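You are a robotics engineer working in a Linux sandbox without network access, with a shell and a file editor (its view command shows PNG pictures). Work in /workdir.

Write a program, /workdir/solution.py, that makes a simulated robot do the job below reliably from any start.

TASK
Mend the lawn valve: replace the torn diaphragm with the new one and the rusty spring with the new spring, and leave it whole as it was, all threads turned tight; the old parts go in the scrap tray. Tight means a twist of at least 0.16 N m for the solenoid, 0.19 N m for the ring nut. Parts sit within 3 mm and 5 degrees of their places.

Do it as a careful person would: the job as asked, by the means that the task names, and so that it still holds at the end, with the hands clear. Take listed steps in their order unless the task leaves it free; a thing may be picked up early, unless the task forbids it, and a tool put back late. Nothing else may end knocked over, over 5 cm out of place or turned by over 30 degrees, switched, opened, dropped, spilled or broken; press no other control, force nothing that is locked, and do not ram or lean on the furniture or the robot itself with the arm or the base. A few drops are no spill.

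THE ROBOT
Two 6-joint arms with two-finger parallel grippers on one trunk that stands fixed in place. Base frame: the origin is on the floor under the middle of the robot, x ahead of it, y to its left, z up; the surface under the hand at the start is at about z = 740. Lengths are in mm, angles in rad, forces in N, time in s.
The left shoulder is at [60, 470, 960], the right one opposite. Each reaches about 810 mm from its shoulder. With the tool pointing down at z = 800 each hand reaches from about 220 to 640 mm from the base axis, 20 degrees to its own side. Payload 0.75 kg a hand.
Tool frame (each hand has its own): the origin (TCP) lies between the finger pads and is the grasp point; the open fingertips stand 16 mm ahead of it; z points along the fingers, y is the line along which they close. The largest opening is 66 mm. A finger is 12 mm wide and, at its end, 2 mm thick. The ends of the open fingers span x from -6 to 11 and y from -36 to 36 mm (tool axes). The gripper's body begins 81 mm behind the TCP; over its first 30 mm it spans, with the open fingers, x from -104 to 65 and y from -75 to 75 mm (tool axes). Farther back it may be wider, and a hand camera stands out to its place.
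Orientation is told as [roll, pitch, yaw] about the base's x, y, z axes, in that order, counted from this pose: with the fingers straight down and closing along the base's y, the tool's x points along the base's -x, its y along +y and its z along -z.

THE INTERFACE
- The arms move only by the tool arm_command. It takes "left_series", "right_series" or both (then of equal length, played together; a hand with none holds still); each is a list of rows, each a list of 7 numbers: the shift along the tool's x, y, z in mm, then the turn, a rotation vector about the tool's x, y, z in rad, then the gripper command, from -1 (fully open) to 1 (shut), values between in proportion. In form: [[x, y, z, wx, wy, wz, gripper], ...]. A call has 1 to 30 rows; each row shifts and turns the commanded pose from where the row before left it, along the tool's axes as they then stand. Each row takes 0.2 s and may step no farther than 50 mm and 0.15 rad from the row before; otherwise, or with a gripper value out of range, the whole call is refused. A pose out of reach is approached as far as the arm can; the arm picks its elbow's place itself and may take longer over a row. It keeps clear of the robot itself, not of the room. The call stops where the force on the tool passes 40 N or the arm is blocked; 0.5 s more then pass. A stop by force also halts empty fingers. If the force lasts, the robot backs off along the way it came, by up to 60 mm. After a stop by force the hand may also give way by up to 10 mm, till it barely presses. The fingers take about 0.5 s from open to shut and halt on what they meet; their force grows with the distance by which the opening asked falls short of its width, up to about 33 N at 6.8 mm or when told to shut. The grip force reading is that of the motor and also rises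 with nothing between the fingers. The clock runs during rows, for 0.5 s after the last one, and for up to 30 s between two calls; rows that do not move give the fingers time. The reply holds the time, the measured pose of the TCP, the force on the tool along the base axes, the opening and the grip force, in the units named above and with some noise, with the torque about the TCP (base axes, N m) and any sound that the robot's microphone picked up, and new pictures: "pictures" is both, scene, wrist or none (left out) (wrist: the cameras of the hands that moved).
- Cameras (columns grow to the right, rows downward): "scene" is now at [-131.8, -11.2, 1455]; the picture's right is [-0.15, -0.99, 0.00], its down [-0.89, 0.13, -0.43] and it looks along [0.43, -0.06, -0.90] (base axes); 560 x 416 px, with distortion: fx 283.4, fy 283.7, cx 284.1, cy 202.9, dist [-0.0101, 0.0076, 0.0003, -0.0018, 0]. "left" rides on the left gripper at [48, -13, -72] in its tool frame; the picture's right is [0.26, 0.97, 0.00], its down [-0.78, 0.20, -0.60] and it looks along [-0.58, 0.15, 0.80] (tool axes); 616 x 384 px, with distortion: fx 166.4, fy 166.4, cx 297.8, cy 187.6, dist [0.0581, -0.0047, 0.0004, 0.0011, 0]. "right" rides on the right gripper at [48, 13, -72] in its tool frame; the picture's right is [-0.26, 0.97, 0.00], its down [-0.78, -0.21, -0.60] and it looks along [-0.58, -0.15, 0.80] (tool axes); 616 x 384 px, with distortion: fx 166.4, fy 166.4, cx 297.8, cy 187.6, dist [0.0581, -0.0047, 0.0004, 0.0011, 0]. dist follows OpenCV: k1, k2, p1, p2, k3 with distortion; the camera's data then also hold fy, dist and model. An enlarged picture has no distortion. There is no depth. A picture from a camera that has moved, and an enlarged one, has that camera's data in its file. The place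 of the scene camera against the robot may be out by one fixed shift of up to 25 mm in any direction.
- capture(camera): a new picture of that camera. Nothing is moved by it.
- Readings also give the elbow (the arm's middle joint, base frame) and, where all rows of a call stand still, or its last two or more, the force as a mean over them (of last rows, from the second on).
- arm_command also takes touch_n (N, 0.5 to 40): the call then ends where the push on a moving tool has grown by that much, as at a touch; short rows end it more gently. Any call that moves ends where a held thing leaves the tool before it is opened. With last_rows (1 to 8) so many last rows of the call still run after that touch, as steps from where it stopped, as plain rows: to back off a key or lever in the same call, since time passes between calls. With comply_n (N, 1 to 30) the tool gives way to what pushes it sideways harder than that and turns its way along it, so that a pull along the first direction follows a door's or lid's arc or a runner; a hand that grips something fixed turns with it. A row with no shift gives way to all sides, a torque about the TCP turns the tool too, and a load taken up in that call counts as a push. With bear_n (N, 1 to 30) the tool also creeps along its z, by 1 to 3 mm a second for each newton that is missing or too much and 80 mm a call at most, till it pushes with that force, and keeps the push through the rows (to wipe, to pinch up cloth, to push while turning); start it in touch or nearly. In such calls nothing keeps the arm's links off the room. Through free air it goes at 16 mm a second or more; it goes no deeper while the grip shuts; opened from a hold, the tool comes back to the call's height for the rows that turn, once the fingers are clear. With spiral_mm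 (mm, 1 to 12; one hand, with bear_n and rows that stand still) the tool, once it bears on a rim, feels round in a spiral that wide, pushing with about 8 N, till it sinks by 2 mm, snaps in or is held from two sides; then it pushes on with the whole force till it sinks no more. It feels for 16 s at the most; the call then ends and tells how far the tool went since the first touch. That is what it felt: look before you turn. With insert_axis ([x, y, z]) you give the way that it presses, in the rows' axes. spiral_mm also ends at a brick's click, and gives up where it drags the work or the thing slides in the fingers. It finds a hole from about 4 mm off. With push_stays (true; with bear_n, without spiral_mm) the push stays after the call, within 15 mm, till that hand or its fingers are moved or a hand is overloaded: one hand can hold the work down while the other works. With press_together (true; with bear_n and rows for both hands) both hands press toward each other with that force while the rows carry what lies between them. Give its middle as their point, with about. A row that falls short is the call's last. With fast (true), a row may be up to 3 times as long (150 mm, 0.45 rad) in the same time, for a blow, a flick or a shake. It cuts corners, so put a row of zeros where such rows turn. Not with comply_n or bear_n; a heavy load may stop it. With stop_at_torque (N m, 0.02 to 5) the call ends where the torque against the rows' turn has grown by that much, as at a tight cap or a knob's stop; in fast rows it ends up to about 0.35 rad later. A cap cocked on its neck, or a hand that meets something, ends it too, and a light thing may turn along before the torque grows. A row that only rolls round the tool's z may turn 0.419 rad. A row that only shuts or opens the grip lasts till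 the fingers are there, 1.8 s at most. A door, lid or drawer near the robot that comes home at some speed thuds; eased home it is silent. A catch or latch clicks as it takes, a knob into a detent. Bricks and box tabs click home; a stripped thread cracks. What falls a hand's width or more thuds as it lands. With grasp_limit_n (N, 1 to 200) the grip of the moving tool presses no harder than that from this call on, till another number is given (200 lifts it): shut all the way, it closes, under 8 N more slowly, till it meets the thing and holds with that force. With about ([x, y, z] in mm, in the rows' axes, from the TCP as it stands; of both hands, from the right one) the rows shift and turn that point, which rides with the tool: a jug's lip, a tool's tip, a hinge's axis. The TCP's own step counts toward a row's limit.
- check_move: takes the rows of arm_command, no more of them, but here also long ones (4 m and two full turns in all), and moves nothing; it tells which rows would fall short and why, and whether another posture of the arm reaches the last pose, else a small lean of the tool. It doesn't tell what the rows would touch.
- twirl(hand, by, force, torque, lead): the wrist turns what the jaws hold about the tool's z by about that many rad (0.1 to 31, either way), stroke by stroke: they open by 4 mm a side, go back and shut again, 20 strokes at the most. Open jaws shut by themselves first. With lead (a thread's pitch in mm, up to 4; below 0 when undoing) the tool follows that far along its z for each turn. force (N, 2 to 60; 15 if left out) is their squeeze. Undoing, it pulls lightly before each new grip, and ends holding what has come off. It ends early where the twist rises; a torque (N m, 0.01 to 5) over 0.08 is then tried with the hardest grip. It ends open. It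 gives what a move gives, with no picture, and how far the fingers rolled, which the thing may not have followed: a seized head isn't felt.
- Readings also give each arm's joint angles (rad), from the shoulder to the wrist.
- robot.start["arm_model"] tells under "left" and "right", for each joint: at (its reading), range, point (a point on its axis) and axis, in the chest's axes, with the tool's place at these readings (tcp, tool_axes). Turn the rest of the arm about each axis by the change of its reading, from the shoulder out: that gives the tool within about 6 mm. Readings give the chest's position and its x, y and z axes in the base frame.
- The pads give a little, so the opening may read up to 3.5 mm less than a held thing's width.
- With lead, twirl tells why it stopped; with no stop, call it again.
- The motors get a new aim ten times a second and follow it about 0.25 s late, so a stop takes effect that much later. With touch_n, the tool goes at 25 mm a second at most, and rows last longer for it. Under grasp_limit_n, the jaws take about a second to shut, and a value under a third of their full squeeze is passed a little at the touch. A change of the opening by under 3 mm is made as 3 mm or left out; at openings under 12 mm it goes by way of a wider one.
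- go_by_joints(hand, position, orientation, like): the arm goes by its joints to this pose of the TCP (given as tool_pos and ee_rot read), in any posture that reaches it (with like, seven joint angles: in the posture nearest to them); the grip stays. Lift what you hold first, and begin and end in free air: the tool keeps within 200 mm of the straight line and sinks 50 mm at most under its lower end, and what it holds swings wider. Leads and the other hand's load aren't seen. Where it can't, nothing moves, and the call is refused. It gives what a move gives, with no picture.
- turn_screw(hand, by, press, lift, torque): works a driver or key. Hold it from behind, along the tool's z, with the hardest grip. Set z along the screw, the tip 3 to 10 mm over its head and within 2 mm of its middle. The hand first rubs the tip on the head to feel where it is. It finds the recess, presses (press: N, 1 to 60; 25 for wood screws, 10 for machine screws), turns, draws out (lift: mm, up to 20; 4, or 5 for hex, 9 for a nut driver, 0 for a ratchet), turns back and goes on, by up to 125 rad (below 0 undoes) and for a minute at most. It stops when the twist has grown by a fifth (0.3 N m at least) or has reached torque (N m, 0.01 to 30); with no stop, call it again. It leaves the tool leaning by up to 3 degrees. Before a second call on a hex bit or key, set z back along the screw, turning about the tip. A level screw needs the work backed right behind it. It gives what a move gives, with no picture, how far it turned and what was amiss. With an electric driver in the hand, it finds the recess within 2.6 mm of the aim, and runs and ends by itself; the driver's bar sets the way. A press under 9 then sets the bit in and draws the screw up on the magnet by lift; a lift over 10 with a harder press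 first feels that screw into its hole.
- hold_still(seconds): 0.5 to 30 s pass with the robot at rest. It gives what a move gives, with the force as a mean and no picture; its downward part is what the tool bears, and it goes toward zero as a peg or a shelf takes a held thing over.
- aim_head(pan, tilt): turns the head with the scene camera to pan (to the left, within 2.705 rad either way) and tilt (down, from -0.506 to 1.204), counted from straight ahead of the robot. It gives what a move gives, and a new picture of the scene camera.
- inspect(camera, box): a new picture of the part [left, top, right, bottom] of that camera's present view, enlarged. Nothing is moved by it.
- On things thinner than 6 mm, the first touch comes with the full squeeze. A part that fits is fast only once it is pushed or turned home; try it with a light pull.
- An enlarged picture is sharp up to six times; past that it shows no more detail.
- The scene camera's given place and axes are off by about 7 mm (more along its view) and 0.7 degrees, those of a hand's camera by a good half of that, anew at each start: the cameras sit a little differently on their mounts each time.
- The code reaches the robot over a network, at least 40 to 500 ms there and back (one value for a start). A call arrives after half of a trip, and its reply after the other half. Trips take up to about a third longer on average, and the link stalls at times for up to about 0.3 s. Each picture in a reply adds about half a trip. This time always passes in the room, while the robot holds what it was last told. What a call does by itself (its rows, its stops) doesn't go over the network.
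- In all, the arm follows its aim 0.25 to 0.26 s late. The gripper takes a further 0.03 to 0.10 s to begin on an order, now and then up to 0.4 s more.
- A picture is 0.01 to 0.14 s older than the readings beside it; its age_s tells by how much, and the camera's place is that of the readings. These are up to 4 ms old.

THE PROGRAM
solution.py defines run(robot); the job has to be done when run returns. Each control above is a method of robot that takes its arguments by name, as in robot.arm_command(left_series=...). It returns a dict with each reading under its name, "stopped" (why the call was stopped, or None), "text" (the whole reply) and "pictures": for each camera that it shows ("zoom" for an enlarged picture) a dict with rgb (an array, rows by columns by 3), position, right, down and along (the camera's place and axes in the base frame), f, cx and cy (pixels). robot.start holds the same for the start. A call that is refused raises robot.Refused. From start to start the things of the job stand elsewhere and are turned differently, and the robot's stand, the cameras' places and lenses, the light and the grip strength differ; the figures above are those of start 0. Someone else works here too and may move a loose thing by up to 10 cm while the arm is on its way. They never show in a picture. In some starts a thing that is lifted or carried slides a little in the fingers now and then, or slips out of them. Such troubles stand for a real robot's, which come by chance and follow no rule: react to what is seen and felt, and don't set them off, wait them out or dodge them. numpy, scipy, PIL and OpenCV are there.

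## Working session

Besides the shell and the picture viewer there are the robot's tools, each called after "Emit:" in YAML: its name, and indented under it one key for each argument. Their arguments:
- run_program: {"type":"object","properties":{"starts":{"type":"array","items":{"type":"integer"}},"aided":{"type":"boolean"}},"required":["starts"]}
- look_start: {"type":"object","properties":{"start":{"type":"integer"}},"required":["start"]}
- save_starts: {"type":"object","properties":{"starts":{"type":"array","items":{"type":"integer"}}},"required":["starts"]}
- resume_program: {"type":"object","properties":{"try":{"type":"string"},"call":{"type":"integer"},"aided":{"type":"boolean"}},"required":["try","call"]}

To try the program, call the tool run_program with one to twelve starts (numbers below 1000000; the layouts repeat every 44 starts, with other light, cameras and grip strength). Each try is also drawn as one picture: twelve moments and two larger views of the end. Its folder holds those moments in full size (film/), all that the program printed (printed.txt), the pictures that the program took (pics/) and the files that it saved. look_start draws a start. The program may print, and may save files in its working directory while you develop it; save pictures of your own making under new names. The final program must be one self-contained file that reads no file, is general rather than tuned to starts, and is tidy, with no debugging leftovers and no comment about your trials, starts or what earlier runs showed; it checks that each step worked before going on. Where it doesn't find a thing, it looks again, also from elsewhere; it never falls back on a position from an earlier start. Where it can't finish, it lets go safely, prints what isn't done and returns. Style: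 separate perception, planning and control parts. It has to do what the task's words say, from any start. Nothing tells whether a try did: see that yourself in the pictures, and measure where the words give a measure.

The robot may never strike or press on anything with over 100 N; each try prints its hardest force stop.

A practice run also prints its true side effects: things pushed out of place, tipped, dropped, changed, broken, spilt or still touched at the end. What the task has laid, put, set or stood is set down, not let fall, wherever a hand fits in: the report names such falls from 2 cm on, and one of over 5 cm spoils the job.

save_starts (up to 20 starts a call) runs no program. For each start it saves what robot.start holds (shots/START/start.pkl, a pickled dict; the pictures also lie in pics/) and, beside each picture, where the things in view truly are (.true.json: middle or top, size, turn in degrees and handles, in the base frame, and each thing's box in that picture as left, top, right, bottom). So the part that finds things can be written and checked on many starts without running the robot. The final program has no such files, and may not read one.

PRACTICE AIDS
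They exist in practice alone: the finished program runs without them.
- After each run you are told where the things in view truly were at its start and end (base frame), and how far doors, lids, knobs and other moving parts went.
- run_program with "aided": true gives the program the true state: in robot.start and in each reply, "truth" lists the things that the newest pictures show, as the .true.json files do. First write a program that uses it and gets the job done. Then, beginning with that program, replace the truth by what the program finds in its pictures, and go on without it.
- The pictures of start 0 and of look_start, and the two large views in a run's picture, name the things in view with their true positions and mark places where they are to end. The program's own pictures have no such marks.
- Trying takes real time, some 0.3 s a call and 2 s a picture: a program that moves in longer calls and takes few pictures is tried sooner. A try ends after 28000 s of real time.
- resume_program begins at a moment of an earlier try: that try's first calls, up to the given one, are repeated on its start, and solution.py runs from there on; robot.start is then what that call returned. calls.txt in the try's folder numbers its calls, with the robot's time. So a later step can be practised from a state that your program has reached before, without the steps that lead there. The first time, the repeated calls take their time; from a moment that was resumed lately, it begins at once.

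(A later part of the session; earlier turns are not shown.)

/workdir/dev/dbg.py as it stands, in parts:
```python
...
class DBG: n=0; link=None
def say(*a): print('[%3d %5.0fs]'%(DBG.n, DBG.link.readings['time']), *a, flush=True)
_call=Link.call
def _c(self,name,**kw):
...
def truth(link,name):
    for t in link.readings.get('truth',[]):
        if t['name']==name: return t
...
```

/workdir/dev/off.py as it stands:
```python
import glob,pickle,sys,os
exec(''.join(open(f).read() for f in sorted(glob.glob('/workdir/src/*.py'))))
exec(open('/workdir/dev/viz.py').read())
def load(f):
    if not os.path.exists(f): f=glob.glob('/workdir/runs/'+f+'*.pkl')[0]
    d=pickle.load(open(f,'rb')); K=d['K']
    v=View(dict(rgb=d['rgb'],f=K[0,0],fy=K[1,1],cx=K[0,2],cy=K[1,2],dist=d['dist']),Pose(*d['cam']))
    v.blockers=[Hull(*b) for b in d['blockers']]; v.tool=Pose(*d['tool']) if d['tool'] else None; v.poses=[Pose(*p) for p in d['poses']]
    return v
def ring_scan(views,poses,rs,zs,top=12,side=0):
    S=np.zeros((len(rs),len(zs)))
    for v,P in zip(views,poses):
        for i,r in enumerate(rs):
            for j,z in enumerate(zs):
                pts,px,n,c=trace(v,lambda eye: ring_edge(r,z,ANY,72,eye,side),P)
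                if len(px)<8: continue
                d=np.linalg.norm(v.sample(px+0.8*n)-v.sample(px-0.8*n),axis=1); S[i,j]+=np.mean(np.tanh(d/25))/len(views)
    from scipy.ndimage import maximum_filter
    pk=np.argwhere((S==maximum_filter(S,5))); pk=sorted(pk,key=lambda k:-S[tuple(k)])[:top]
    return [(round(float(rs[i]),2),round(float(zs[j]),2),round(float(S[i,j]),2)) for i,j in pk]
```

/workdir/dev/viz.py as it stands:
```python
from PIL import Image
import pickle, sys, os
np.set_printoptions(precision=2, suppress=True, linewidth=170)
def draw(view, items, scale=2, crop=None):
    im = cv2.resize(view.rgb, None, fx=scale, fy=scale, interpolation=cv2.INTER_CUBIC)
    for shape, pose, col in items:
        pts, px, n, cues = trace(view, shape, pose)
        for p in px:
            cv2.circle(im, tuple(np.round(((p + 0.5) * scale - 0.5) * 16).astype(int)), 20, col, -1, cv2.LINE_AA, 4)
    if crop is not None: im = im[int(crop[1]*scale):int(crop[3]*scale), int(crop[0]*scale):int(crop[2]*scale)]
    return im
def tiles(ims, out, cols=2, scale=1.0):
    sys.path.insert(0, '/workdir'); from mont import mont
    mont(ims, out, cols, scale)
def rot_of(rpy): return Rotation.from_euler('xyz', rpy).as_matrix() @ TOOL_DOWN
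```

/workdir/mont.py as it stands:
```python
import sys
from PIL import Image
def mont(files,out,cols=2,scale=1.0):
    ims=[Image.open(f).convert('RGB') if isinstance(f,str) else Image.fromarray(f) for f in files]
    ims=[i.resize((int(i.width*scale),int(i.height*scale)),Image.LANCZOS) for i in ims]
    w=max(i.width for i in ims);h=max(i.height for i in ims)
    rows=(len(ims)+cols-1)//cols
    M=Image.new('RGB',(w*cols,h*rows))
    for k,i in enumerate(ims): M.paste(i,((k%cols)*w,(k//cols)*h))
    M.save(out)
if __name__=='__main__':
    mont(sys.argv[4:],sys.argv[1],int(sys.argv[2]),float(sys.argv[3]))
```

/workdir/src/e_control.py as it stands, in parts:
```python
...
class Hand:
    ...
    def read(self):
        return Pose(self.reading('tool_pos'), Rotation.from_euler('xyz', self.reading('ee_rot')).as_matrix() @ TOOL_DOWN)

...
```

Emit:
run_program:
  starts: [0,3,5,11,17,23,24,30,35,39,1,16]
  aided: true

```text
start 0: the program ran to its end; ended at 41 s after 26 calls; force stops 0; side effects: none; picture: runs/018_start0/film.png
truly, at the start (base frame, mm): lawn valve body middle [305.0, -13.0, 775.0], turned -59.0 degrees; new diaphragm middle [427.0, 162.0, 750.0], turned 12.0 degrees; new spring middle [284.0, 215.0, 760.0], turned -118.0 degrees; valve bonnet middle [305.0, -13.0, 823.0], turned -59.0 degrees; solenoid middle [305.0, -13.0, 856.0], turned -59.0 degrees; ring nut middle [305.0, -13.0, 810.0], turned -59.0 degrees; scrap top [379.0, -317.0, 744.0], turned -100.0 degrees; scrap tray middle [379.0, -317.0, 754.0], turned -100.0 degrees; diffuser middle [210.0, -200.0, 752.0], turned -79.0 degrees; valve spares board middle [304.0, 281.0, 744.0], turned -77.0 degrees; leaflet middle [667.0, -93.0, 873.0], turned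 -90.0 degrees; diffuser middle [410.0, -520.0, 752.0], turned -4.0 degrees
truly, at the end (base frame, mm): lawn valve body middle [305.0, -13.0, 775.0], turned -59.0 degrees; new diaphragm middle [427.0, 162.0, 750.0], turned 12.0 degrees; new spring middle [284.0, 215.0, 760.0], turned -118.0 degrees; valve bonnet middle [305.0, -13.0, 823.0], turned -59.0 degrees; solenoid middle [305.0, -13.0, 856.0], turned -59.0 degrees; ring nut middle [305.0, -13.0, 810.0], turned -59.0 degrees; scrap top [379.0, -317.0, 744.0], turned -100.0 degrees; diffuser middle [410.0, -520.0, 752.0], turned -4.0 degrees; valve spares board middle [304.0, 281.0, 744.0], turned -77.0 degrees; scrap tray middle [379.0, -317.0, 754.0], turned -100.0 degrees; carbon mini cartridge middle [530.0, -560.0, 783.0], turned 10.0 degrees; diffuser middle [210.0, -200.0, 752.0], turned -79.0 degrees
[  1     3s]  left [299.2 468.6 999.4] tilt [-0.97 -0.29] w 66.0 0.0 F [ 3.7 -0.3  2.8] M [0.05 0.05 0.05] lag [  5  -5  -2 -17   3   3] q6 -0.01
[  2     5s]  right [ 299.3 -468.3 1000.6] tilt [ 0.63 -0.12] w 66.0 0.0 F [4.3 0.3 1.9] M [-0.04  0.05 -0.05] lag [ -1  -7   2 -11   2  -2] q6 -0.00
[  8    12s] cal right True [ 46.81   9.64 -69.55] [ 0.   -0.33  0.13]
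[  9    12s] valve [302.66  -8.98 741.28] share 0.90 153 tilt 1.88 twist [0.62 1.78]
[  9    12s] shift [ 2.34 -4.02 -1.28] dist 518.5856120063494
[ 14    22s] cal left True [ 53.51 -16.86 -72.51] [-0.1  -0.01  0.14]
[ 15    22s] valve [307.85 -14.51 735.91] share 0.89 161 tilt 5.49 twist [ 5.49 -0.26]
[ 15    22s] shift [-2.85  1.51  4.09] dist 541.5314921405771
[ 18    29s] [427. 162. 750.] left [427.05 162.11 811.89] tilt [-0.31 -0.23] w 66.0 0.1 F [ 0.8 -0.4  2.3] M [ 0.06 -0.01  0.05] lag [  2   7   7 -10  -1  -1] q6 0.02
[ 23    36s] [284. 215. 760.] left [282.25 216.11 820.69] tilt [0.03 0.03] w 66.0 0.1 F [ 0.1 -0.6  2. ] M [0.03 0.05 0.1 ] lag [-6 10  8 -4 -2 -9] q6 0.04

start 3: the program ran to its end; ended at 39 s after 26 calls; force stops 0; side effects: none; picture: runs/018_start3/film.png
truly, at the start (base frame, mm): lawn valve body middle [316.0, 8.0, 775.0], turned -75.0 degrees; new spring middle [238.0, 366.0, 760.0], turned -33.0 degrees; valve bonnet middle [316.0, 8.0, 823.0], turned -75.0 degrees; solenoid middle [316.0, 8.0, 856.0], turned -75.0 degrees; ring nut middle [316.0, 8.0, 810.0], turned -75.0 degrees; scrap top [275.0, -297.0, 744.0], turned -68.0 degrees; valve spares board middle [265.0, 288.0, 744.0], turned -100.0 degrees; diffuser middle [210.0, -150.0, 752.0], turned -79.0 degrees; scrap tray middle [275.0, -297.0, 754.0], turned -68.0 degrees; leaflet middle [639.0, 4.0, 873.0], turned -93.0 degrees; diffuser middle [410.0, -470.0, 752.0], turned -4.0 degrees; carbon mini cartridge middle [530.0, -510.0, 783.0], turned 10.0 degrees
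truly, at the end (base frame, mm): lawn valve body middle [316.0, 8.0, 775.0], turned -75.0 degrees; new spring middle [238.0, 366.0, 760.0], turned -33.0 degrees; valve bonnet middle [316.0, 8.0, 823.0], turned -75.0 degrees; solenoid middle [316.0, 8.0, 856.0], turned -75.0 degrees; ring nut middle [316.0, 8.0, 810.0], turned -75.0 degrees; scrap top [275.0, -297.0, 744.0], turned -68.0 degrees; diffuser middle [410.0, -470.0, 752.0], turned -4.0 degrees; scrap tray middle [275.0, -297.0, 754.0], turned -68.0 degrees; valve spares board middle [265.0, 288.0, 744.0], turned -100.0 degrees; carbon mini cartridge middle [530.0, -510.0, 783.0], turned 10.0 degrees; diffuser middle [210.0, -150.0, 752.0], turned -79.0 degrees
[  1     2s]  left [297.6 465.7 999.9] tilt [-0.63 -0.57] w 66.0 0.1 F [4.6 0.7 0.2] M [ 0.05 -0.13  0.11] lag [-12   4  -8 -11   5  -9] q6 0.00
[  2     4s]  right [ 302.1 -467.7  999.9] tilt [ 0.92 -0.69] w 66.0 0.0 F [4.2 0.1 0.8] M [-0.05 -0.06 -0.06] lag [  1 -10   4 -16   9   3] q6 -0.01
[  8    12s] cal right True [ 49.3   16.4  -74.06] [ 0.09 -0.27 -0.02]
[  9    12s] valve [315.55   4.2  743.55] share 0.90 153 tilt 2.13 twist [-2.13 -0.01]
[  9    12s] shift [ 0.45  3.8  -3.55] dist 542.3383056543213
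[ 14    21s] cal left True [ 41.1  -16.08 -70.21] [ 0.31 -0.56 -0.6 ]
[ 15    21s] valve [315.23  13.8  741.92] share 0.88 132 tilt 2.60 twist [-2.5  -0.72]
[ 15    21s] shift [ 0.77 -5.8  -1.92] dist 528.1779853231295
[ 18    28s] [196. 267. 757.] left [196.37 269.   851.18] tilt [-0.05  0.07] w 66.0 0.1 F [1.5 0.  2.1] M [-0.02  0.04 -0.04] lag [   4  122   42    5 -135   -3] q6 -0.03
[ 23    34s] [238. 366. 760.] left [223.47 373.4  828.88] tilt [-0.17  0.51] w 66.0 0.0 F [1.4 0.4 3.1] M [-0.02  0.04 -0.03] lag [  13  161   38  -23 -169   29] q6 -0.06

start 5: the program ran to its end; ended at 29 s after 26 calls; force stops 0; side effects: none; picture: runs/018_start5/film.png
truly, at the start (base frame, mm): lawn valve body middle [350.0, 146.0, 775.0], turned -80.0 degrees; new diaphragm middle [304.0, 478.0, 755.0], turned 145.0 degrees; new spring middle [283.0, 398.0, 751.0], turned 26.0 degrees; valve bonnet middle [350.0, 146.0, 823.0], turned -80.0 degrees; solenoid middle [350.0, 146.0, 856.0], turned -80.0 degrees; ring nut middle [350.0, 146.0, 810.0], turned -80.0 degrees; scrap top [318.0, -189.0, 744.0], turned -87.0 degrees; diffuser middle [210.0, 0.0, 752.0], turned -79.0 degrees; scrap tray middle [318.0, -189.0, 754.0], turned -87.0 degrees; valve spares board middle [368.0, 533.0, 744.0], turned -77.0 degrees; leaflet middle [664.0, 152.0, 873.0], turned -93.0 degrees; orange lead middle [722.0, 512.0, 752.0]; diffuser middle [410.0, -320.0, 752.0], turned -4.0 degrees; orange plug middle [704.0, 613.0, 755.0], turned -139.0 degrees
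truly, at the end (base frame, mm): lawn valve body middle [350.0, 146.0, 775.0], turned -80.0 degrees; new diaphragm middle [304.0, 478.0, 755.0], turned 145.0 degrees; new spring middle [283.0, 398.0, 751.0], turned 26.0 degrees; valve bonnet middle [350.0, 146.0, 823.0], turned -80.0 degrees; solenoid middle [350.0, 146.0, 856.0], turned -80.0 degrees; ring nut middle [350.0, 146.0, 810.0], turned -80.0 degrees; scrap top [318.0, -189.0, 744.0], turned -87.0 degrees; valve spares board middle [368.0, 533.0, 744.0], turned -77.0 degrees; diffuser middle [410.0, -320.0, 752.0], turned -4.0 degrees; carbon mini cartridge middle [530.0, -360.0, 783.0], turned 10.0 degrees; scrap tray middle [318.0, -189.0, 754.0], turned -87.0 degrees
[  1     1s]  left [ 302.3  467.4 1001.8] tilt [-0.17 -0.52] w 65.9 0.0 F [ 4.6 -0.5  2. ] M [-0.04  0.07  0.09] lag [-11 -11  11  -3   0 -10] q6 0.00
[  2     4s]  right [ 298.  -469.1  997.5] tilt [1.32 0.17] w 65.9 0.0 F [5.7 0.8 0.7] M [-0.05 -0.09 -0.08] lag [ 12  -7  -8 -23   6  12] q6 -0.02
[  8    10s] cal right True [ 47.37  16.38 -71.86] [-0.   -0.26  0.06]
[  9    10s] valve [349.5  142.01 738.39] share 0.99 132 tilt 0.91 twist [0.77 0.49]
[  9    10s] shift [0.5  3.99 1.61] dist 680.9825401579691
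[ 14    16s] cal left True [ 48.66 -14.19 -72.85] [-0.15 -0.41  0.03]
[ 15    16s] valve [346.83 149.97 742.93] share 0.90 145 tilt 4.45 twist [-4.56 -0.58]
[ 15    16s] shift [ 3.17 -3.97 -2.93] dist 434.8209056611699
[ 18    21s] [304. 478. 755.] left [303.77 477.13 814.67] tilt [-0.07  0.81] w 65.9 0.0 F [1.1 1.1 2.4] M [-0.05  0.03  0.01] lag [  2  12  13 -12  -9  12] q6 -0.06
[ 23    26s] [283. 398. 751.] left [282.77 397.73 808.67] tilt [0.28 0.91] w 65.9 0.1 F [ 2.2 -0.1  2.4] M [ 0.04  0.03 -0.05] lag [ 7 12 12  1 -6  7] q6 -0.05

start 11: the program ran to its end; ended at 31 s after 26 calls; force stops 0; side effects: none; picture: runs/018_start11/film.png
truly, at the start (base frame, mm): lawn valve body middle [364.0, 81.0, 775.0], turned -130.0 degrees; new diaphragm middle [453.0, 272.0, 756.0], turned -144.0 degrees; new spring middle [400.0, 244.0, 750.0], turned -168.0 degrees; valve bonnet middle [364.0, 81.0, 823.0], turned -130.0 degrees; solenoid middle [364.0, 81.0, 856.0], turned -130.0 degrees; ring nut middle [364.0, 81.0, 810.0], turned -130.0 degrees; scrap top [332.0, -247.0, 744.0], turned -76.0 degrees; diffuser middle [260.0, -100.0, 752.0], turned -79.0 degrees; scrap tray middle [332.0, -247.0, 754.0], turned -76.0 degrees; valve spares board middle [376.0, 351.0, 744.0], turned -82.0 degrees; leaflet middle [694.0, 46.0, 873.0], turned -82.0 degrees; diffuser middle [460.0, -420.0, 752.0], turned -4.0 degrees
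truly, at the end (base frame, mm): lawn valve body middle [364.0, 81.0, 775.0], turned -130.0 degrees; new diaphragm middle [453.0, 272.0, 756.0], turned -144.0 degrees; new spring middle [400.0, 244.0, 750.0], turned -168.0 degrees; valve bonnet middle [364.0, 81.0, 823.0], turned -130.0 degrees; solenoid middle [364.0, 81.0, 856.0], turned -130.0 degrees; ring nut middle [364.0, 81.0, 810.0], turned -130.0 degrees; scrap top [332.0, -247.0, 744.0], turned -76.0 degrees; diffuser middle [460.0, -420.0, 752.0], turned -4.0 degrees; valve spares board middle [376.0, 351.0, 744.0], turned -82.0 degrees; scrap tray middle [332.0, -247.0, 754.0], turned -76.0 degrees; carbon mini cartridge middle [580.0, -460.0, 783.0], turned 10.0 degrees; diffuser middle [260.0, -100.0, 752.0], turned -79.0 degrees
[  1     2s]  left [298.5 467.7 999.2] tilt [-0.57 -0.52] w 66.0 0.1 F [ 5.2 -0.5  0.8] M [0.04 0.03 0.08] lag [ -5   0  -7 -10   7  -8] q6 0.00
[  2     4s]  right [ 299.7 -469.3 1000.2] tilt [ 1.09 -0.57] w 66.0 0.0 F [5.2 0.  1.4] M [-0.01 -0.09 -0.06] lag [ 10  -3  -1 -19   4  13] q6 -0.02
[  8    10s] cal right True [ 51.74  16.81 -75.74] [-0.29 -0.21  0.27]
[  9    10s] valve [361.16  84.32 736.89] share 0.98 163 tilt 4.38 twist [4.4  0.51]
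[  9    10s] shift [ 2.84 -3.32  3.11] dist 629.2188679465994
[ 14    18s] cal left True [ 49.7  -16.46 -73.12] [-0.11 -0.33 -0.17]
[ 15    18s] valve [365.56  85.84 740.99] share 0.91 150 tilt 1.35 twist [ 0.54 -1.23]
[ 15    18s] shift [-1.56 -4.84 -0.99] dist 493.6471993033081
[ 18    22s] [453. 272. 756.] left [454.14 272.06 817.51] tilt [-0.12 -0.17] w 66.0 0.1 F [1.5 0.3 1.9] M [-0.02  0.07 -0.05] lag [ 12   8   5 -10   0  13] q6 -0.01
[ 23    27s] [400. 244. 750.] left [399.64 242.96 812.01] tilt [-0.14 -0.29] w 66.0 0.1 F [0.7 0.  2.4] M [ 0.    0.09 -0.02] lag [-6  5 13  2 -5 -5] q6 -0.01

start 17: the program ran to its end; ended at 33 s after 26 calls; force stops 0; side effects: none; picture: runs/018_start17/film.png
truly, at the start (base frame, mm): lawn valve body middle [485.0, 79.0, 775.0], turned -97.0 degrees; new diaphragm middle [231.0, 251.0, 758.0], turned 74.0 degrees; new spring middle [301.0, 88.0, 751.0], turned 171.0 degrees; valve bonnet middle [485.0, 79.0, 823.0], turned -97.0 degrees; solenoid middle [485.0, 79.0, 856.0], turned -97.0 degrees; ring nut middle [485.0, 79.0, 810.0], turned -97.0 degrees; scrap top [638.0, -253.0, 744.0], turned -33.0 degrees; diffuser middle [537.0, -170.0, 752.0], turned -34.0 degrees; valve spares board middle [215.0, 202.0, 744.0], turned -31.0 degrees; scrap tray middle [638.0, -253.0, 754.0], turned -33.0 degrees
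truly, at the end (base frame, mm): lawn valve body middle [485.0, 79.0, 775.0], turned -97.0 degrees; new diaphragm middle [231.0, 251.0, 758.0], turned 74.0 degrees; new spring middle [301.0, 88.0, 751.0], turned 171.0 degrees; valve bonnet middle [485.0, 79.0, 823.0], turned -97.0 degrees; solenoid middle [485.0, 79.0, 856.0], turned -97.0 degrees; ring nut middle [485.0, 79.0, 810.0], turned -97.0 degrees; scrap top [638.0, -253.0, 744.0], turned -33.0 degrees; orange plug middle [453.0, 613.0, 755.0], turned -94.0 degrees; orange plug middle [479.0, 638.0, 755.0], turned -11.0 degrees; orange lead middle [537.0, 554.0, 752.0]; green plug middle [502.0, 661.0, 755.0], turned -48.0 degrees; valve spares board middle [215.0, 202.0, 744.0], turned -31.0 degrees; green plug middle [527.0, 686.0, 755.0], turned 44.0 degrees; green lead middle [585.0, 603.0, 752.0]; second lead board middle [573.0, 615.0, 744.0], turned -45.0 degrees; purple plug middle [550.0, 709.0, 755.0], turned -94.0 degrees
[  1     2s]  left [ 299.1  468.7 1001.2] tilt [-0.86 -0.11] w 65.9 0.1 F [5.  0.  2.1] M [-0.01  0.09  0.05] lag [  4  -6   4 -15  -6   7] q6 -0.01
[  2     5s]  right [ 300.5 -467.6 1000.4] tilt [ 1.49 -0.69] w 65.9 0.1 F [ 5.4 -0.3  1.2] M [-0.04 -0.09 -0.03] lag [  9  -5   2 -20   4  10] q6 -0.02
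[  8    10s] cal right True [ 48.51   8.52 -72.29] [ 0.14 -0.19  0.29]
[  9    10s] valve [487.5   77.27 736.54] share 0.99 143 tilt 2.62 twist [1.29 2.29]
[  9    10s] shift [-2.5   1.73  3.46] dist 694.1406341657287
[ 14    19s] cal left True [ 50.07 -14.35 -71.02] [ 0.26 -0.37 -0.34]
[ 15    19s] valve [481.12  79.01 739.14] share 0.90 147 tilt 3.25 twist [-2.73  1.81]
[ 15    19s] shift [ 3.88 -0.01  0.86] dist 577.4939133878382
[ 18    24s] [231. 251. 758.] left [229.68 252.09 818.86] tilt [0.17 0.23] w 65.9 0.0 F [ 0.5 -1.4  1.9] M [ 0.06  0.01 -0.04] lag [ 8 15  9  3 -8  2] q6 0.00
[ 23    29s] [301.  88. 751.] left [304.28  83.89 815.36] tilt [-0.2  -0.05] w 65.9 0.1 F [ 0.8 -0.8  2.9] M [0.06 0.09 0.02] lag [  9   7  15   4 -16  -3] q6 -0.02

start 23: the program ran to its end; ended at 31 s after 26 calls; force stops 0; side effects: none; picture: runs/018_start23/film.png
truly, at the start (base frame, mm): lawn valve body middle [430.0, -32.0, 775.0], turned -89.0 degrees; new diaphragm middle [436.0, 313.0, 758.0], turned -171.0 degrees; new spring middle [338.0, 324.0, 751.0], turned -89.0 degrees; valve bonnet middle [430.0, -32.0, 823.0], turned -89.0 degrees; solenoid middle [430.0, -32.0, 856.0], turned -89.0 degrees; ring nut middle [430.0, -32.0, 810.0], turned -89.0 degrees; scrap top [361.0, -345.0, 744.0], turned -57.0 degrees; diffuser middle [310.0, -150.0, 752.0], turned -79.0 degrees; scrap tray middle [361.0, -345.0, 754.0], turned -57.0 degrees; valve spares board middle [459.0, 328.0, 744.0], turned -86.0 degrees; diffuser middle [510.0, -470.0, 752.0], turned -4.0 degrees; leaflet middle [752.0, 5.0, 873.0], turned -95.0 degrees
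truly, at the end (base frame, mm): lawn valve body middle [430.0, -32.0, 775.0], turned -89.0 degrees; new diaphragm middle [436.0, 313.0, 758.0], turned -171.0 degrees; new spring middle [338.0, 324.0, 751.0], turned -89.0 degrees; valve bonnet middle [430.0, -32.0, 823.0], turned -89.0 degrees; solenoid middle [430.0, -32.0, 856.0], turned -89.0 degrees; ring nut middle [430.0, -32.0, 810.0], turned -89.0 degrees; scrap top [361.0, -345.0, 744.0], turned -57.0 degrees; scrap tray middle [361.0, -345.0, 754.0], turned -57.0 degrees; diffuser middle [510.0, -470.0, 752.0], turned -4.0 degrees; valve spares board middle [459.0, 328.0, 744.0], turned -86.0 degrees; diffuser middle [310.0, -150.0, 752.0], turned -79.0 degrees; carbon mini cartridge middle [630.0, -510.0, 783.0], turned 10.0 degrees
[  1     2s]  left [ 300.7  470.3 1000.8] tilt [-0.86 -0.52] w 65.9 0.1 F [5.1 0.3 2.5] M [ 0.04 -0.02  0.08] lag [ 10  -7   4 -15   2  10] q6 -0.01
[  2     4s]  right [ 299.7 -468.3  999.4] tilt [ 0.63 -0.11] w 65.9 0.0 F [ 4.5 -0.8  1.9] M [-0.08  0.06 -0.06] lag [  0  -9   1 -11   2   1] q6 -0.01
[  8    10s] cal right True [ 45.61  11.21 -73.54] [-0.09 -0.07  0.04]
[  9    10s] valve [427.61 -26.86 742.55] share 0.88 147 tilt 2.73 twist [0.33 2.71]
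[  9    10s] shift [ 2.39 -5.14 -2.55] dist 573.0801689118199
[ 14    17s] cal left True [ 48.34 -15.27 -72.95] [ 0.47 -0.25 -0.46]
[ 15    17s] valve [422.94 -37.37 739.05] share 0.95 121 tilt 2.33 twist [0.06 2.33]
[ 15    17s] shift [7.06 5.37 0.95] dist 623.6640762461792
[ 18    22s] [436. 313. 758.] left [437.66 310.17 819.55] tilt [-0.1   0.09] w 65.9 0.1 F [1.4 0.5 2.7] M [ 0.06  0.08 -0.09] lag [  7   9   9 -20  -7  19] q6 0.01
[ 23    27s] [338. 324. 751.] left [336.16 322.47 810.15] tilt [-0.08  0.41] w 65.9 0.0 F [ 0.6 -0.9  2.7] M [0.03 0.03 0.06] lag [  8  15   5 -19  -4  15] q6 0.02

start 24: the program ran to its end; ended at 31 s after 26 calls; force stops 0; side effects: none; picture: runs/018_start24/film.png
truly, at the start (base frame, mm): lawn valve body middle [450.0, 124.0, 775.0], turned -79.0 degrees; new diaphragm middle [437.0, 350.0, 758.0], turned 46.0 degrees; new spring middle [539.0, 323.0, 750.0], turned -123.0 degrees; valve bonnet middle [450.0, 124.0, 823.0], turned -79.0 degrees; solenoid middle [450.0, 124.0, 856.0], turned -79.0 degrees; ring nut middle [450.0, 124.0, 810.0], turned -79.0 degrees; scrap top [479.0, -247.0, 744.0], turned -117.0 degrees; diffuser middle [310.0, -100.0, 752.0], turned -79.0 degrees; valve spares board middle [459.0, 359.0, 744.0], turned -125.0 degrees; scrap tray middle [479.0, -247.0, 754.0], turned -117.0 degrees
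truly, at the end (base frame, mm): lawn valve body middle [450.0, 124.0, 775.0], turned -79.0 degrees; new diaphragm middle [437.0, 350.0, 758.0], turned 46.0 degrees; new spring middle [539.0, 323.0, 750.0], turned -123.0 degrees; valve bonnet middle [450.0, 124.0, 823.0], turned -79.0 degrees; solenoid middle [450.0, 124.0, 856.0], turned -79.0 degrees; ring nut middle [450.0, 124.0, 810.0], turned -79.0 degrees; scrap top [479.0, -247.0, 744.0], turned -117.0 degrees; valve spares board middle [459.0, 359.0, 744.0], turned -125.0 degrees; diffuser middle [510.0, -420.0, 752.0], turned -4.0 degrees; scrap tray middle [479.0, -247.0, 754.0], turned -117.0 degrees; carbon mini cartridge middle [630.0, -460.0, 783.0], turned 10.0 degrees; diffuser middle [310.0, -100.0, 752.0], turned -79.0 degrees
[  1     2s]  left [ 302.1  465.3 1001.7] tilt [-0.29 -0.34] w 66.1 0.1 F [ 5.7 -0.4  1.6] M [0.08 0.09 0.03] lag [-19 -13  12  -6  -2 -14] q6 0.01
[  2     4s]  right [ 297.7 -467.9  999.8] tilt [1.2  0.28] w 66.1 0.2 F [ 5.6 -0.7  1.6] M [ 0.    0.09 -0.05] lag [  6  -6  -1 -21  -4   4] q6 -0.01
[  8    10s] cal right True [ 41.72   9.45 -69.75] [ 0.   -0.48 -0.18]
[  9    10s] valve [446.01 122.59 735.2 ] share 1.00 143 tilt 3.13 twist [3.14 0.37]
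[  9    10s] shift [3.99 1.41 4.8 ] dist 710.5597934023568
[ 14    17s] cal left True [ 50.92 -11.1  -71.94] [-0.11 -0.42 -0.07]
[ 15    17s] valve [451.09 129.2  740.55] share 0.91 149 tilt 2.54 twist [ 1.27 -2.2 ]
[ 15    17s] shift [-1.09 -5.2  -0.55] dist 521.5009300087585
[ 18    22s] [437. 350. 758.] left [434.91 350.2  816.85] tilt [-0.18 -0.05] w 66.1 0.0 F [ 1.2 -0.9  2.3] M [-0.01  0.08  0.07] lag [ -8   5   7 -11  -1   0] q6 -0.01
[ 23    27s] [539. 323. 750.] left [546.91 321.3  811.55] tilt [-0.21 -0.27] w 66.1 0.1 F [ 1.  -0.5  2.1] M [ 0.07  0.05 -0.04] lag [ -6  -4  25  -4 -18   4] q6 -0.00

start 30: the program ran to its end; ended at 33 s after 26 calls; force stops 0; side effects: none; picture: runs/018_start30/film.png
truly, at the start (base frame, mm): lawn valve body middle [488.0, 124.0, 775.0], turned -32.0 degrees; new diaphragm middle [496.0, 350.0, 756.0], turned 95.0 degrees; new spring middle [357.0, 394.0, 750.0], turned 71.0 degrees; valve bonnet middle [488.0, 124.0, 823.0], turned -32.0 degrees; solenoid middle [488.0, 124.0, 856.0], turned -32.0 degrees; ring nut middle [488.0, 124.0, 810.0], turned -32.0 degrees; scrap top [383.0, -281.0, 744.0], turned -77.0 degrees; diffuser middle [310.0, -100.0, 752.0], turned -79.0 degrees; scrap tray middle [383.0, -281.0, 754.0], turned -77.0 degrees; leaflet middle [752.0, 43.0, 873.0], turned -89.0 degrees; valve spares board middle [454.0, 434.0, 744.0], turned -111.0 degrees
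truly, at the end (base frame, mm): lawn valve body middle [488.0, 124.0, 775.0], turned -32.0 degrees; new diaphragm middle [496.0, 350.0, 756.0], turned 95.0 degrees; new spring middle [357.0, 394.0, 750.0], turned 71.0 degrees; valve bonnet middle [488.0, 124.0, 823.0], turned -32.0 degrees; solenoid middle [488.0, 124.0, 856.0], turned -32.0 degrees; ring nut middle [488.0, 124.0, 810.0], turned -32.0 degrees; scrap top [383.0, -281.0, 744.0], turned -77.0 degrees; valve spares board middle [454.0, 434.0, 744.0], turned -111.0 degrees; scrap tray middle [383.0, -281.0, 754.0], turned -77.0 degrees; diffuser middle [510.0, -420.0, 752.0], turned -4.0 degrees; carbon mini cartridge middle [630.0, -460.0, 783.0], turned 10.0 degrees; diffuser middle [310.0, -100.0, 752.0], turned -79.0 degrees
[  1     2s]  left [ 300.3  468.6 1001.4] tilt [-0.92 -0.4 ] w 65.9 0.0 F [ 5.6 -0.9  2.4] M [0.02 0.08 0.07] lag [  5  -6   5 -15  -2   4] q6 -0.01
[  2     5s]  right [ 301.1 -470.   999.7] tilt [ 0.86 -0.57] w 65.9 0.0 F [4.7 0.4 1.2] M [-0.02 -0.03 -0.1 ] lag [ 10  -9   3 -18   4   9] q6 -0.01
[  8    11s] cal right True [ 42.19  12.1  -62.74] [-0.03 -0.43  0.1 ]
[  9    11s] valve [485.98 123.64 736.04] share 0.92 103 tilt 2.27 twist [-0.36  2.24]
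[  9    11s] shift [2.02 0.36 3.96] dist 732.1338675406295
[ 14    19s] cal left True [ 48.85 -13.91 -72.14] [ 0.33 -0.36 -0.39]
[ 15    19s] valve [486.81 121.86 740.07] share 0.92 160 tilt 1.85 twist [0.64 1.73]
[ 15    19s] shift [ 1.19  2.14 -0.07] dist 550.3635162326806
[ 18    24s] [496. 350. 756.] left [495.49 349.84 817.23] tilt [-0.07 -0.32] w 65.9 0.1 F [ 1.8 -0.4  2.6] M [-0.05  0.06 -0.02] lag [ -2   4  10 -14  -4   7] q6 0.01
[ 23    30s] [357. 394. 750.] left [354.99 391.54 809.13] tilt [0.03 0.01] w 65.9 0.2 F [ 1.9 -0.2  1.9] M [-0.03  0.07 -0.03] lag [ -1   8   4 -15   3  12] q6 0.01

start 35: the program ran to its end; ended at 39 s after 26 calls; force stops 0; side effects: none; picture: runs/018_start35/film.png
truly, at the start (base frame, mm): lawn valve body middle [447.0, -93.0, 775.0], turned -134.0 degrees; new diaphragm middle [265.0, 273.0, 758.0], turned 83.0 degrees; new spring middle [322.0, 279.0, 760.0], turned -157.0 degrees; valve bonnet middle [447.0, -93.0, 823.0], turned -134.0 degrees; solenoid middle [447.0, -93.0, 856.0], turned -134.0 degrees; ring nut middle [447.0, -93.0, 810.0], turned -134.0 degrees; scrap top [423.0, -314.0, 744.0], turned -99.0 degrees; scrap tray middle [423.0, -314.0, 754.0], turned -99.0 degrees; valve spares board middle [320.0, 275.0, 744.0], turned -77.0 degrees; diffuser middle [260.0, -200.0, 752.0], turned -79.0 degrees; diffuser middle [460.0, -520.0, 752.0], turned -4.0 degrees; leaflet middle [704.0, -31.0, 873.0], turned -94.0 degrees; carbon mini cartridge middle [580.0, -560.0, 783.0], turned 10.0 degrees
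truly, at the end (base frame, mm): lawn valve body middle [447.0, -93.0, 775.0], turned -134.0 degrees; new diaphragm middle [265.0, 273.0, 758.0], turned 83.0 degrees; new spring middle [322.0, 279.0, 760.0], turned -157.0 degrees; valve bonnet middle [447.0, -93.0, 823.0], turned -134.0 degrees; solenoid middle [447.0, -93.0, 856.0], turned -134.0 degrees; ring nut middle [447.0, -93.0, 810.0], turned -134.0 degrees; scrap top [423.0, -314.0, 744.0], turned -99.0 degrees; diffuser middle [460.0, -520.0, 752.0], turned -4.0 degrees; valve spares board middle [320.0, 275.0, 744.0], turned -77.0 degrees; scrap tray middle [423.0, -314.0, 754.0], turned -99.0 degrees; diffuser middle [260.0, -200.0, 752.0], turned -79.0 degrees; carbon mini cartridge middle [580.0, -560.0, 783.0], turned 10.0 degrees
[  1     2s]  left [298.2 467.7 998.7] tilt [-0.8  -0.52] w 66.1 0.0 F [ 5.  -0.2  1. ] M [ 0.03 -0.06  0.07] lag [ -1   1  -9 -17   8  -4] q6 -0.00
[  2     5s]  right [ 301.4 -468.5 1002.3] tilt [ 0.4  -0.69] w 66.1 0.1 F [4.  0.5 1.3] M [-0.08  0.12 -0.07] lag [ -3  -6   9 -11  -2   0] q6 -0.00
[  8    12s] cal right True [ 46.11  14.02 -67.52] [ 0.06 -0.21 -0.08]
[  9    12s] valve [444.74 -92.91 742.37] share 0.88 147 tilt 0.60 twist [-0.47  0.38]
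[  9    12s] shift [ 2.26 -0.09 -2.37] dist 540.4232061819699
[ 14    21s] cal left True [ 47.88 -11.06 -68.09] [ 0.12 -0.05 -0.24]
[ 15    21s] valve [443.25 -92.06 738.55] share 0.91 127 tilt 1.02 twist [-0.56  0.85]
[ 15    21s] shift [ 3.75 -0.94  1.45] dist 683.1757696083783
[ 18    28s] [265. 273. 758.] left [263.85 270.16 815.75] tilt [0.28 0.19] w 66.1 0.0 F [ 0.7 -0.4  2. ] M [ 0.    0.06 -0.06] lag [-2 11  9 -5  2  3] q6 0.01
[ 23    34s] [322. 279. 760.] left [327.55 274.96 821.25] tilt [-0.39 -0.29] w 66.1 0.1 F [1.3 0.5 2.8] M [ 0.04  0.06 -0.07] lag [  6  11   6 -14   2  19] q6 -0.01

start 39: the program ran to its end; ended at 32 s after 26 calls; force stops 0; side effects: none; picture: runs/018_start39/film.png
truly, at the start (base frame, mm): lawn valve body middle [286.0, 91.0, 775.0], turned -131.0 degrees; new diaphragm middle [432.0, 434.0, 754.0], turned 29.0 degrees; new spring middle [354.0, 347.0, 760.0], turned -9.0 degrees; valve bonnet middle [286.0, 91.0, 823.0], turned -131.0 degrees; solenoid middle [286.0, 91.0, 856.0], turned -131.0 degrees; ring nut middle [286.0, 91.0, 810.0], turned -131.0 degrees; scrap top [328.0, -267.0, 744.0], turned -116.0 degrees; diffuser middle [210.0, -100.0, 752.0], turned -79.0 degrees; scrap tray middle [328.0, -267.0, 754.0], turned -116.0 degrees; leaflet middle [637.0, 42.0, 873.0], turned -110.0 degrees; valve spares board middle [336.0, 425.0, 744.0], turned -118.0 degrees; diffuser middle [410.0, -420.0, 752.0], turned -4.0 degrees
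truly, at the end (base frame, mm): lawn valve body middle [286.0, 91.0, 775.0], turned -131.0 degrees; new diaphragm middle [432.0, 434.0, 754.0], turned 29.0 degrees; new spring middle [354.0, 347.0, 760.0], turned -9.0 degrees; valve bonnet middle [286.0, 91.0, 823.0], turned -131.0 degrees; solenoid middle [286.0, 91.0, 856.0], turned -131.0 degrees; ring nut middle [286.0, 91.0, 810.0], turned -131.0 degrees; scrap top [328.0, -267.0, 744.0], turned -116.0 degrees; diffuser middle [410.0, -420.0, 752.0], turned -4.0 degrees; valve spares board middle [336.0, 425.0, 744.0], turned -118.0 degrees; carbon mini cartridge middle [530.0, -460.0, 783.0], turned 10.0 degrees; scrap tray middle [328.0, -267.0, 754.0], turned -116.0 degrees; diffuser middle [210.0, -100.0, 752.0], turned -79.0 degrees
[  1     2s]  left [299.5 470.1 999.8] tilt [-0.63 -0.4 ] w 65.9 0.0 F [ 4.9 -0.5  1.3] M [0.04 0.06 0.06] lag [  6  -5  -1 -14   3  12] q6 -0.02
[  2     4s]  right [ 299.9 -470.6  998.7] tilt [ 1.2  -0.52] w 65.9 0.1 F [4.8 0.9 0.2] M [-0.05 -0.06 -0.08] lag [ 18  -6  -3 -22   5  21] q6 -0.02
[  8    10s] cal right True [ 47.81   8.2  -72.44] [ 0.49  0.07 -0.86]
[  9    10s] valve [289.13  96.59 727.71] share 0.98 164 tilt 5.28 twist [5.05 1.64]
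[  9    10s] shift [-3.13 -5.59 12.29] dist 604.7650523798478
[ 14    18s] cal left True [ 45.89 -13.38 -74.87] [ 0.14 -0.43 -0.36]
[ 15    18s] valve [279.81  87.03 745.25] share 0.77 139 tilt 4.20 twist [-3.51  2.44]
[ 15    18s] shift [ 6.19  3.97 -5.25] dist 441.2949496425265
[ 18    23s] [432. 434. 754.] left [435.79 434.37 809.35] tilt [-0.12  0.66] w 65.9 0.1 F [0.9 1.4 2.5] M [-0.01  0.06 -0.03] lag [  4   3  11 -19 -11  18] q6 -0.02
[ 23    28s] [354. 347. 760.] left [355.49 345.87 820.35] tilt [-0.04  0.17] w 65.9 0.0 F [1.4 0.7 3.2] M [-0.02  0.05 -0.04] lag [10  3 16 -7 -6 15] q6 -0.00

start 1: the program ran to its end; ended at 29 s after 26 calls; force stops 0; side effects: none; picture: runs/018_start1/film.png
truly, at the start (base frame, mm): lawn valve body middle [462.0, 32.0, 775.0], turned -113.0 degrees; new diaphragm middle [529.0, 254.0, 758.0], turned -5.0 degrees; new spring middle [375.0, 265.0, 751.0], turned -139.0 degrees; valve bonnet middle [462.0, 32.0, 823.0], turned -113.0 degrees; solenoid middle [462.0, 32.0, 856.0], turned -113.0 degrees; ring nut middle [462.0, 32.0, 810.0], turned -113.0 degrees; scrap top [493.0, -335.0, 744.0], turned -101.0 degrees; diffuser middle [360.0, -150.0, 752.0], turned -79.0 degrees; valve spares board middle [470.0, 330.0, 744.0], turned -90.0 degrees; scrap tray middle [493.0, -335.0, 754.0], turned -101.0 degrees
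truly, at the end (base frame, mm): lawn valve body middle [462.0, 32.0, 775.0], turned -113.0 degrees; new diaphragm middle [529.0, 254.0, 758.0], turned -5.0 degrees; new spring middle [375.0, 265.0, 751.0], turned -139.0 degrees; valve bonnet middle [462.0, 32.0, 823.0], turned -113.0 degrees; solenoid middle [462.0, 32.0, 856.0], turned -113.0 degrees; ring nut middle [462.0, 32.0, 810.0], turned -113.0 degrees; scrap top [493.0, -335.0, 744.0], turned -101.0 degrees; valve spares board middle [470.0, 330.0, 744.0], turned -90.0 degrees; scrap tray middle [493.0, -335.0, 754.0], turned -101.0 degrees; diffuser middle [560.0, -470.0, 752.0], turned -4.0 degrees; diffuser middle [360.0, -150.0, 752.0], turned -79.0 degrees; carbon mini cartridge middle [680.0, -510.0, 783.0], turned 10.0 degrees
[  1     2s]  left [ 300.1  465.5 1001.5] tilt [-0.8  -0.28] w 66.0 0.0 F [ 6.  -0.8  1.7] M [ 0.02 -0.11  0.03] lag [-10  -7   6 -16  -4  -6] q6 0.00
[  2     4s]  right [ 301.9 -469.3  999.9] tilt [ 0.86 -0.74] w 66.0 0.0 F [5.2 0.4 1.3] M [-0.04 -0.12 -0.04] lag [  7 -11   5 -16   4   9] q6 -0.01
[  8    10s] cal right True [ 43.55  13.96 -72.54] [-0.1  -0.38  0.27]
[  9    10s] valve [456.35  34.29 737.44] share 0.97 143 tilt 1.76 twist [1.79 0.03]
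[  9    10s] shift [ 5.65 -2.29  2.56] dist 643.3323201736409
[ 14    17s] cal left True [ 49.61 -14.59 -71.57] [ 0.06 -0.06 -0.21]
[ 15    17s] valve [462.55  33.15 741.31] share 0.94 142 tilt 1.26 twist [0.07 1.26]
[ 15    17s] shift [-0.55 -1.15 -1.31] dist 594.4364764884469
[ 18    21s] [529. 254. 758.] left [524.15 254.65 823.69] tilt [-0.43 -0.63] w 66.0 0.0 F [ 2.4 -0.8  3.4] M [-0.02  0.08 -0.02] lag [  6  12  -1 -16  -2  13] q6 -0.01
[ 23    26s] [375. 265. 751.] left [371.85 265.15 810.39] tilt [-0.37 -0.04] w 66.0 0.1 F [ 0.5 -0.7  2.1] M [-0.01  0.09 -0.04] lag [  8  12   6 -13  -2  17] q6 -0.01

start 16: the program ran to its end; ended at 32 s after 26 calls; force stops 0; side effects: none; picture: runs/018_start16/film.png
truly, at the start (base frame, mm): lawn valve body middle [462.0, 34.0, 775.0], turned -116.0 degrees; new diaphragm middle [542.0, 377.0, 750.0], turned -16.0 degrees; new spring middle [309.0, 251.0, 760.0], turned 14.0 degrees; valve bonnet middle [462.0, 34.0, 823.0], turned -116.0 degrees; solenoid middle [462.0, 34.0, 856.0], turned -116.0 degrees; ring nut middle [462.0, 34.0, 810.0], turned -116.0 degrees; scrap top [343.0, -279.0, 744.0], turned -83.0 degrees; diffuser middle [310.0, -150.0, 752.0], turned -79.0 degrees; scrap tray middle [343.0, -279.0, 754.0], turned -83.0 degrees; valve spares board middle [389.0, 296.0, 744.0], turned -113.0 degrees; diffuser middle [510.0, -470.0, 752.0], turned -4.0 degrees
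truly, at the end (base frame, mm): lawn valve body middle [462.0, 34.0, 775.0], turned -116.0 degrees; new diaphragm middle [542.0, 377.0, 750.0], turned -16.0 degrees; new spring middle [309.0, 251.0, 760.0], turned 14.0 degrees; valve bonnet middle [462.0, 34.0, 823.0], turned -116.0 degrees; solenoid middle [462.0, 34.0, 856.0], turned -116.0 degrees; ring nut middle [462.0, 34.0, 810.0], turned -116.0 degrees; scrap top [343.0, -279.0, 744.0], turned -83.0 degrees; scrap tray middle [343.0, -279.0, 754.0], turned -83.0 degrees; diffuser middle [510.0, -470.0, 752.0], turned -4.0 degrees; valve spares board middle [389.0, 296.0, 744.0], turned -113.0 degrees; diffuser middle [310.0, -150.0, 752.0], turned -79.0 degrees; carbon mini cartridge middle [630.0, -510.0, 783.0], turned 10.0 degrees
[  1     2s]  left [ 299.5  470.  1001.6] tilt [-0.8 -0.4] w 66.1 0.1 F [ 1.8 -0.8  3.1] M [0.04 0.13 0.02] lag [  8  -3   4 -15  -3  12] q6 -0.02
[  2     5s]  right [ 301.5 -466.1  999.1] tilt [ 0.69 -0.63] w 66.1 0.1 F [ 4.7 -0.2  0.8] M [-0.04 -0.03 -0.05] lag [ -9 -10   1 -11   6  -9] q6 0.00
[  8    10s] cal right True [ 50.24  12.   -74.74] [-0.03 -0.18  0.34]
[  9    10s] valve [457.83  33.1  740.06] share 0.97 159 tilt 1.48 twist [1.12 0.99]
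[  9    10s] shift [ 4.17  0.9  -0.06] dist 644.5352646519816
[ 14    17s] cal left True [ 46.44  -8.71 -67.3 ] [-0.14 -0.22 -0.12]
[ 15    17s] valve [462.24  38.65 739.81] share 0.92 145 tilt 0.52 twist [-0.53 -0.05]
[ 15    17s] shift [-0.24 -4.65  0.19] dist 593.0497727678512
[ 18    22s] [542. 377. 750.] left [542.76 374.05 809.79] tilt [-0.09 -0.14] w 66.1 0.0 F [ 0.9 -0.4  2.8] M [-0.05  0.1  -0.03] lag [  3   0   7 -20  -9  10] q6 -0.01
[ 23    28s] [309. 251. 760.] left [305.66 250.65 818.69] tilt [0.25 0.09] w 66.1 0.0 F [ 1.4 -0.1  2.2] M [ 0.04  0.03 -0.06] lag [ 9 12  4 -9 -1 15] q6 -0.00
```

```bash
cd /workdir; ls runs
```

```text
002_start1
005_start0
006_start0
007_start0
008_start0
009_start0
009_start13
010_start0
011_start0
012_start0
013_start0
014_start0
015_start0
016_start0
017_start0
018_start0
018_start1
018_start11
018_start16
018_start17
018_start23
018_start24
018_start3
018_start30
018_start35
018_start39
018_start5
```

```bash
cd /workdir
python3 - <<'EOF'
s=open('/workdir/dev/dbg.py').read()
s=s.replace("def say(*a): print('[%3d %5.0fs]'%(DBG.n, DBG.link.readings['time']), *a, flush=True)","def say(*a):\n    with open('log.txt','a') as f: print('[%3d %4.0f]'%(DBG.n, DBG.link.readings['time']), *a, file=f)")
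open('/workdir/dev/dbg.py','w').write(s)
EOF
python3 mont.py view/a.png 3 0.8 runs/018_start3/z_003_scene.png runs/018_start3/z_019*.png runs/018_start3/z_024*.png; ls runs/018_start3/film | head -20
```

```text
00_0s.png
01_6s.png
02_6s.png
03_12s.png
04_18s.png
05_18s.png
06_25s.png
07_25s.png
08_32s.png
09_37s.png
10_37s.png
11_39s.png
```

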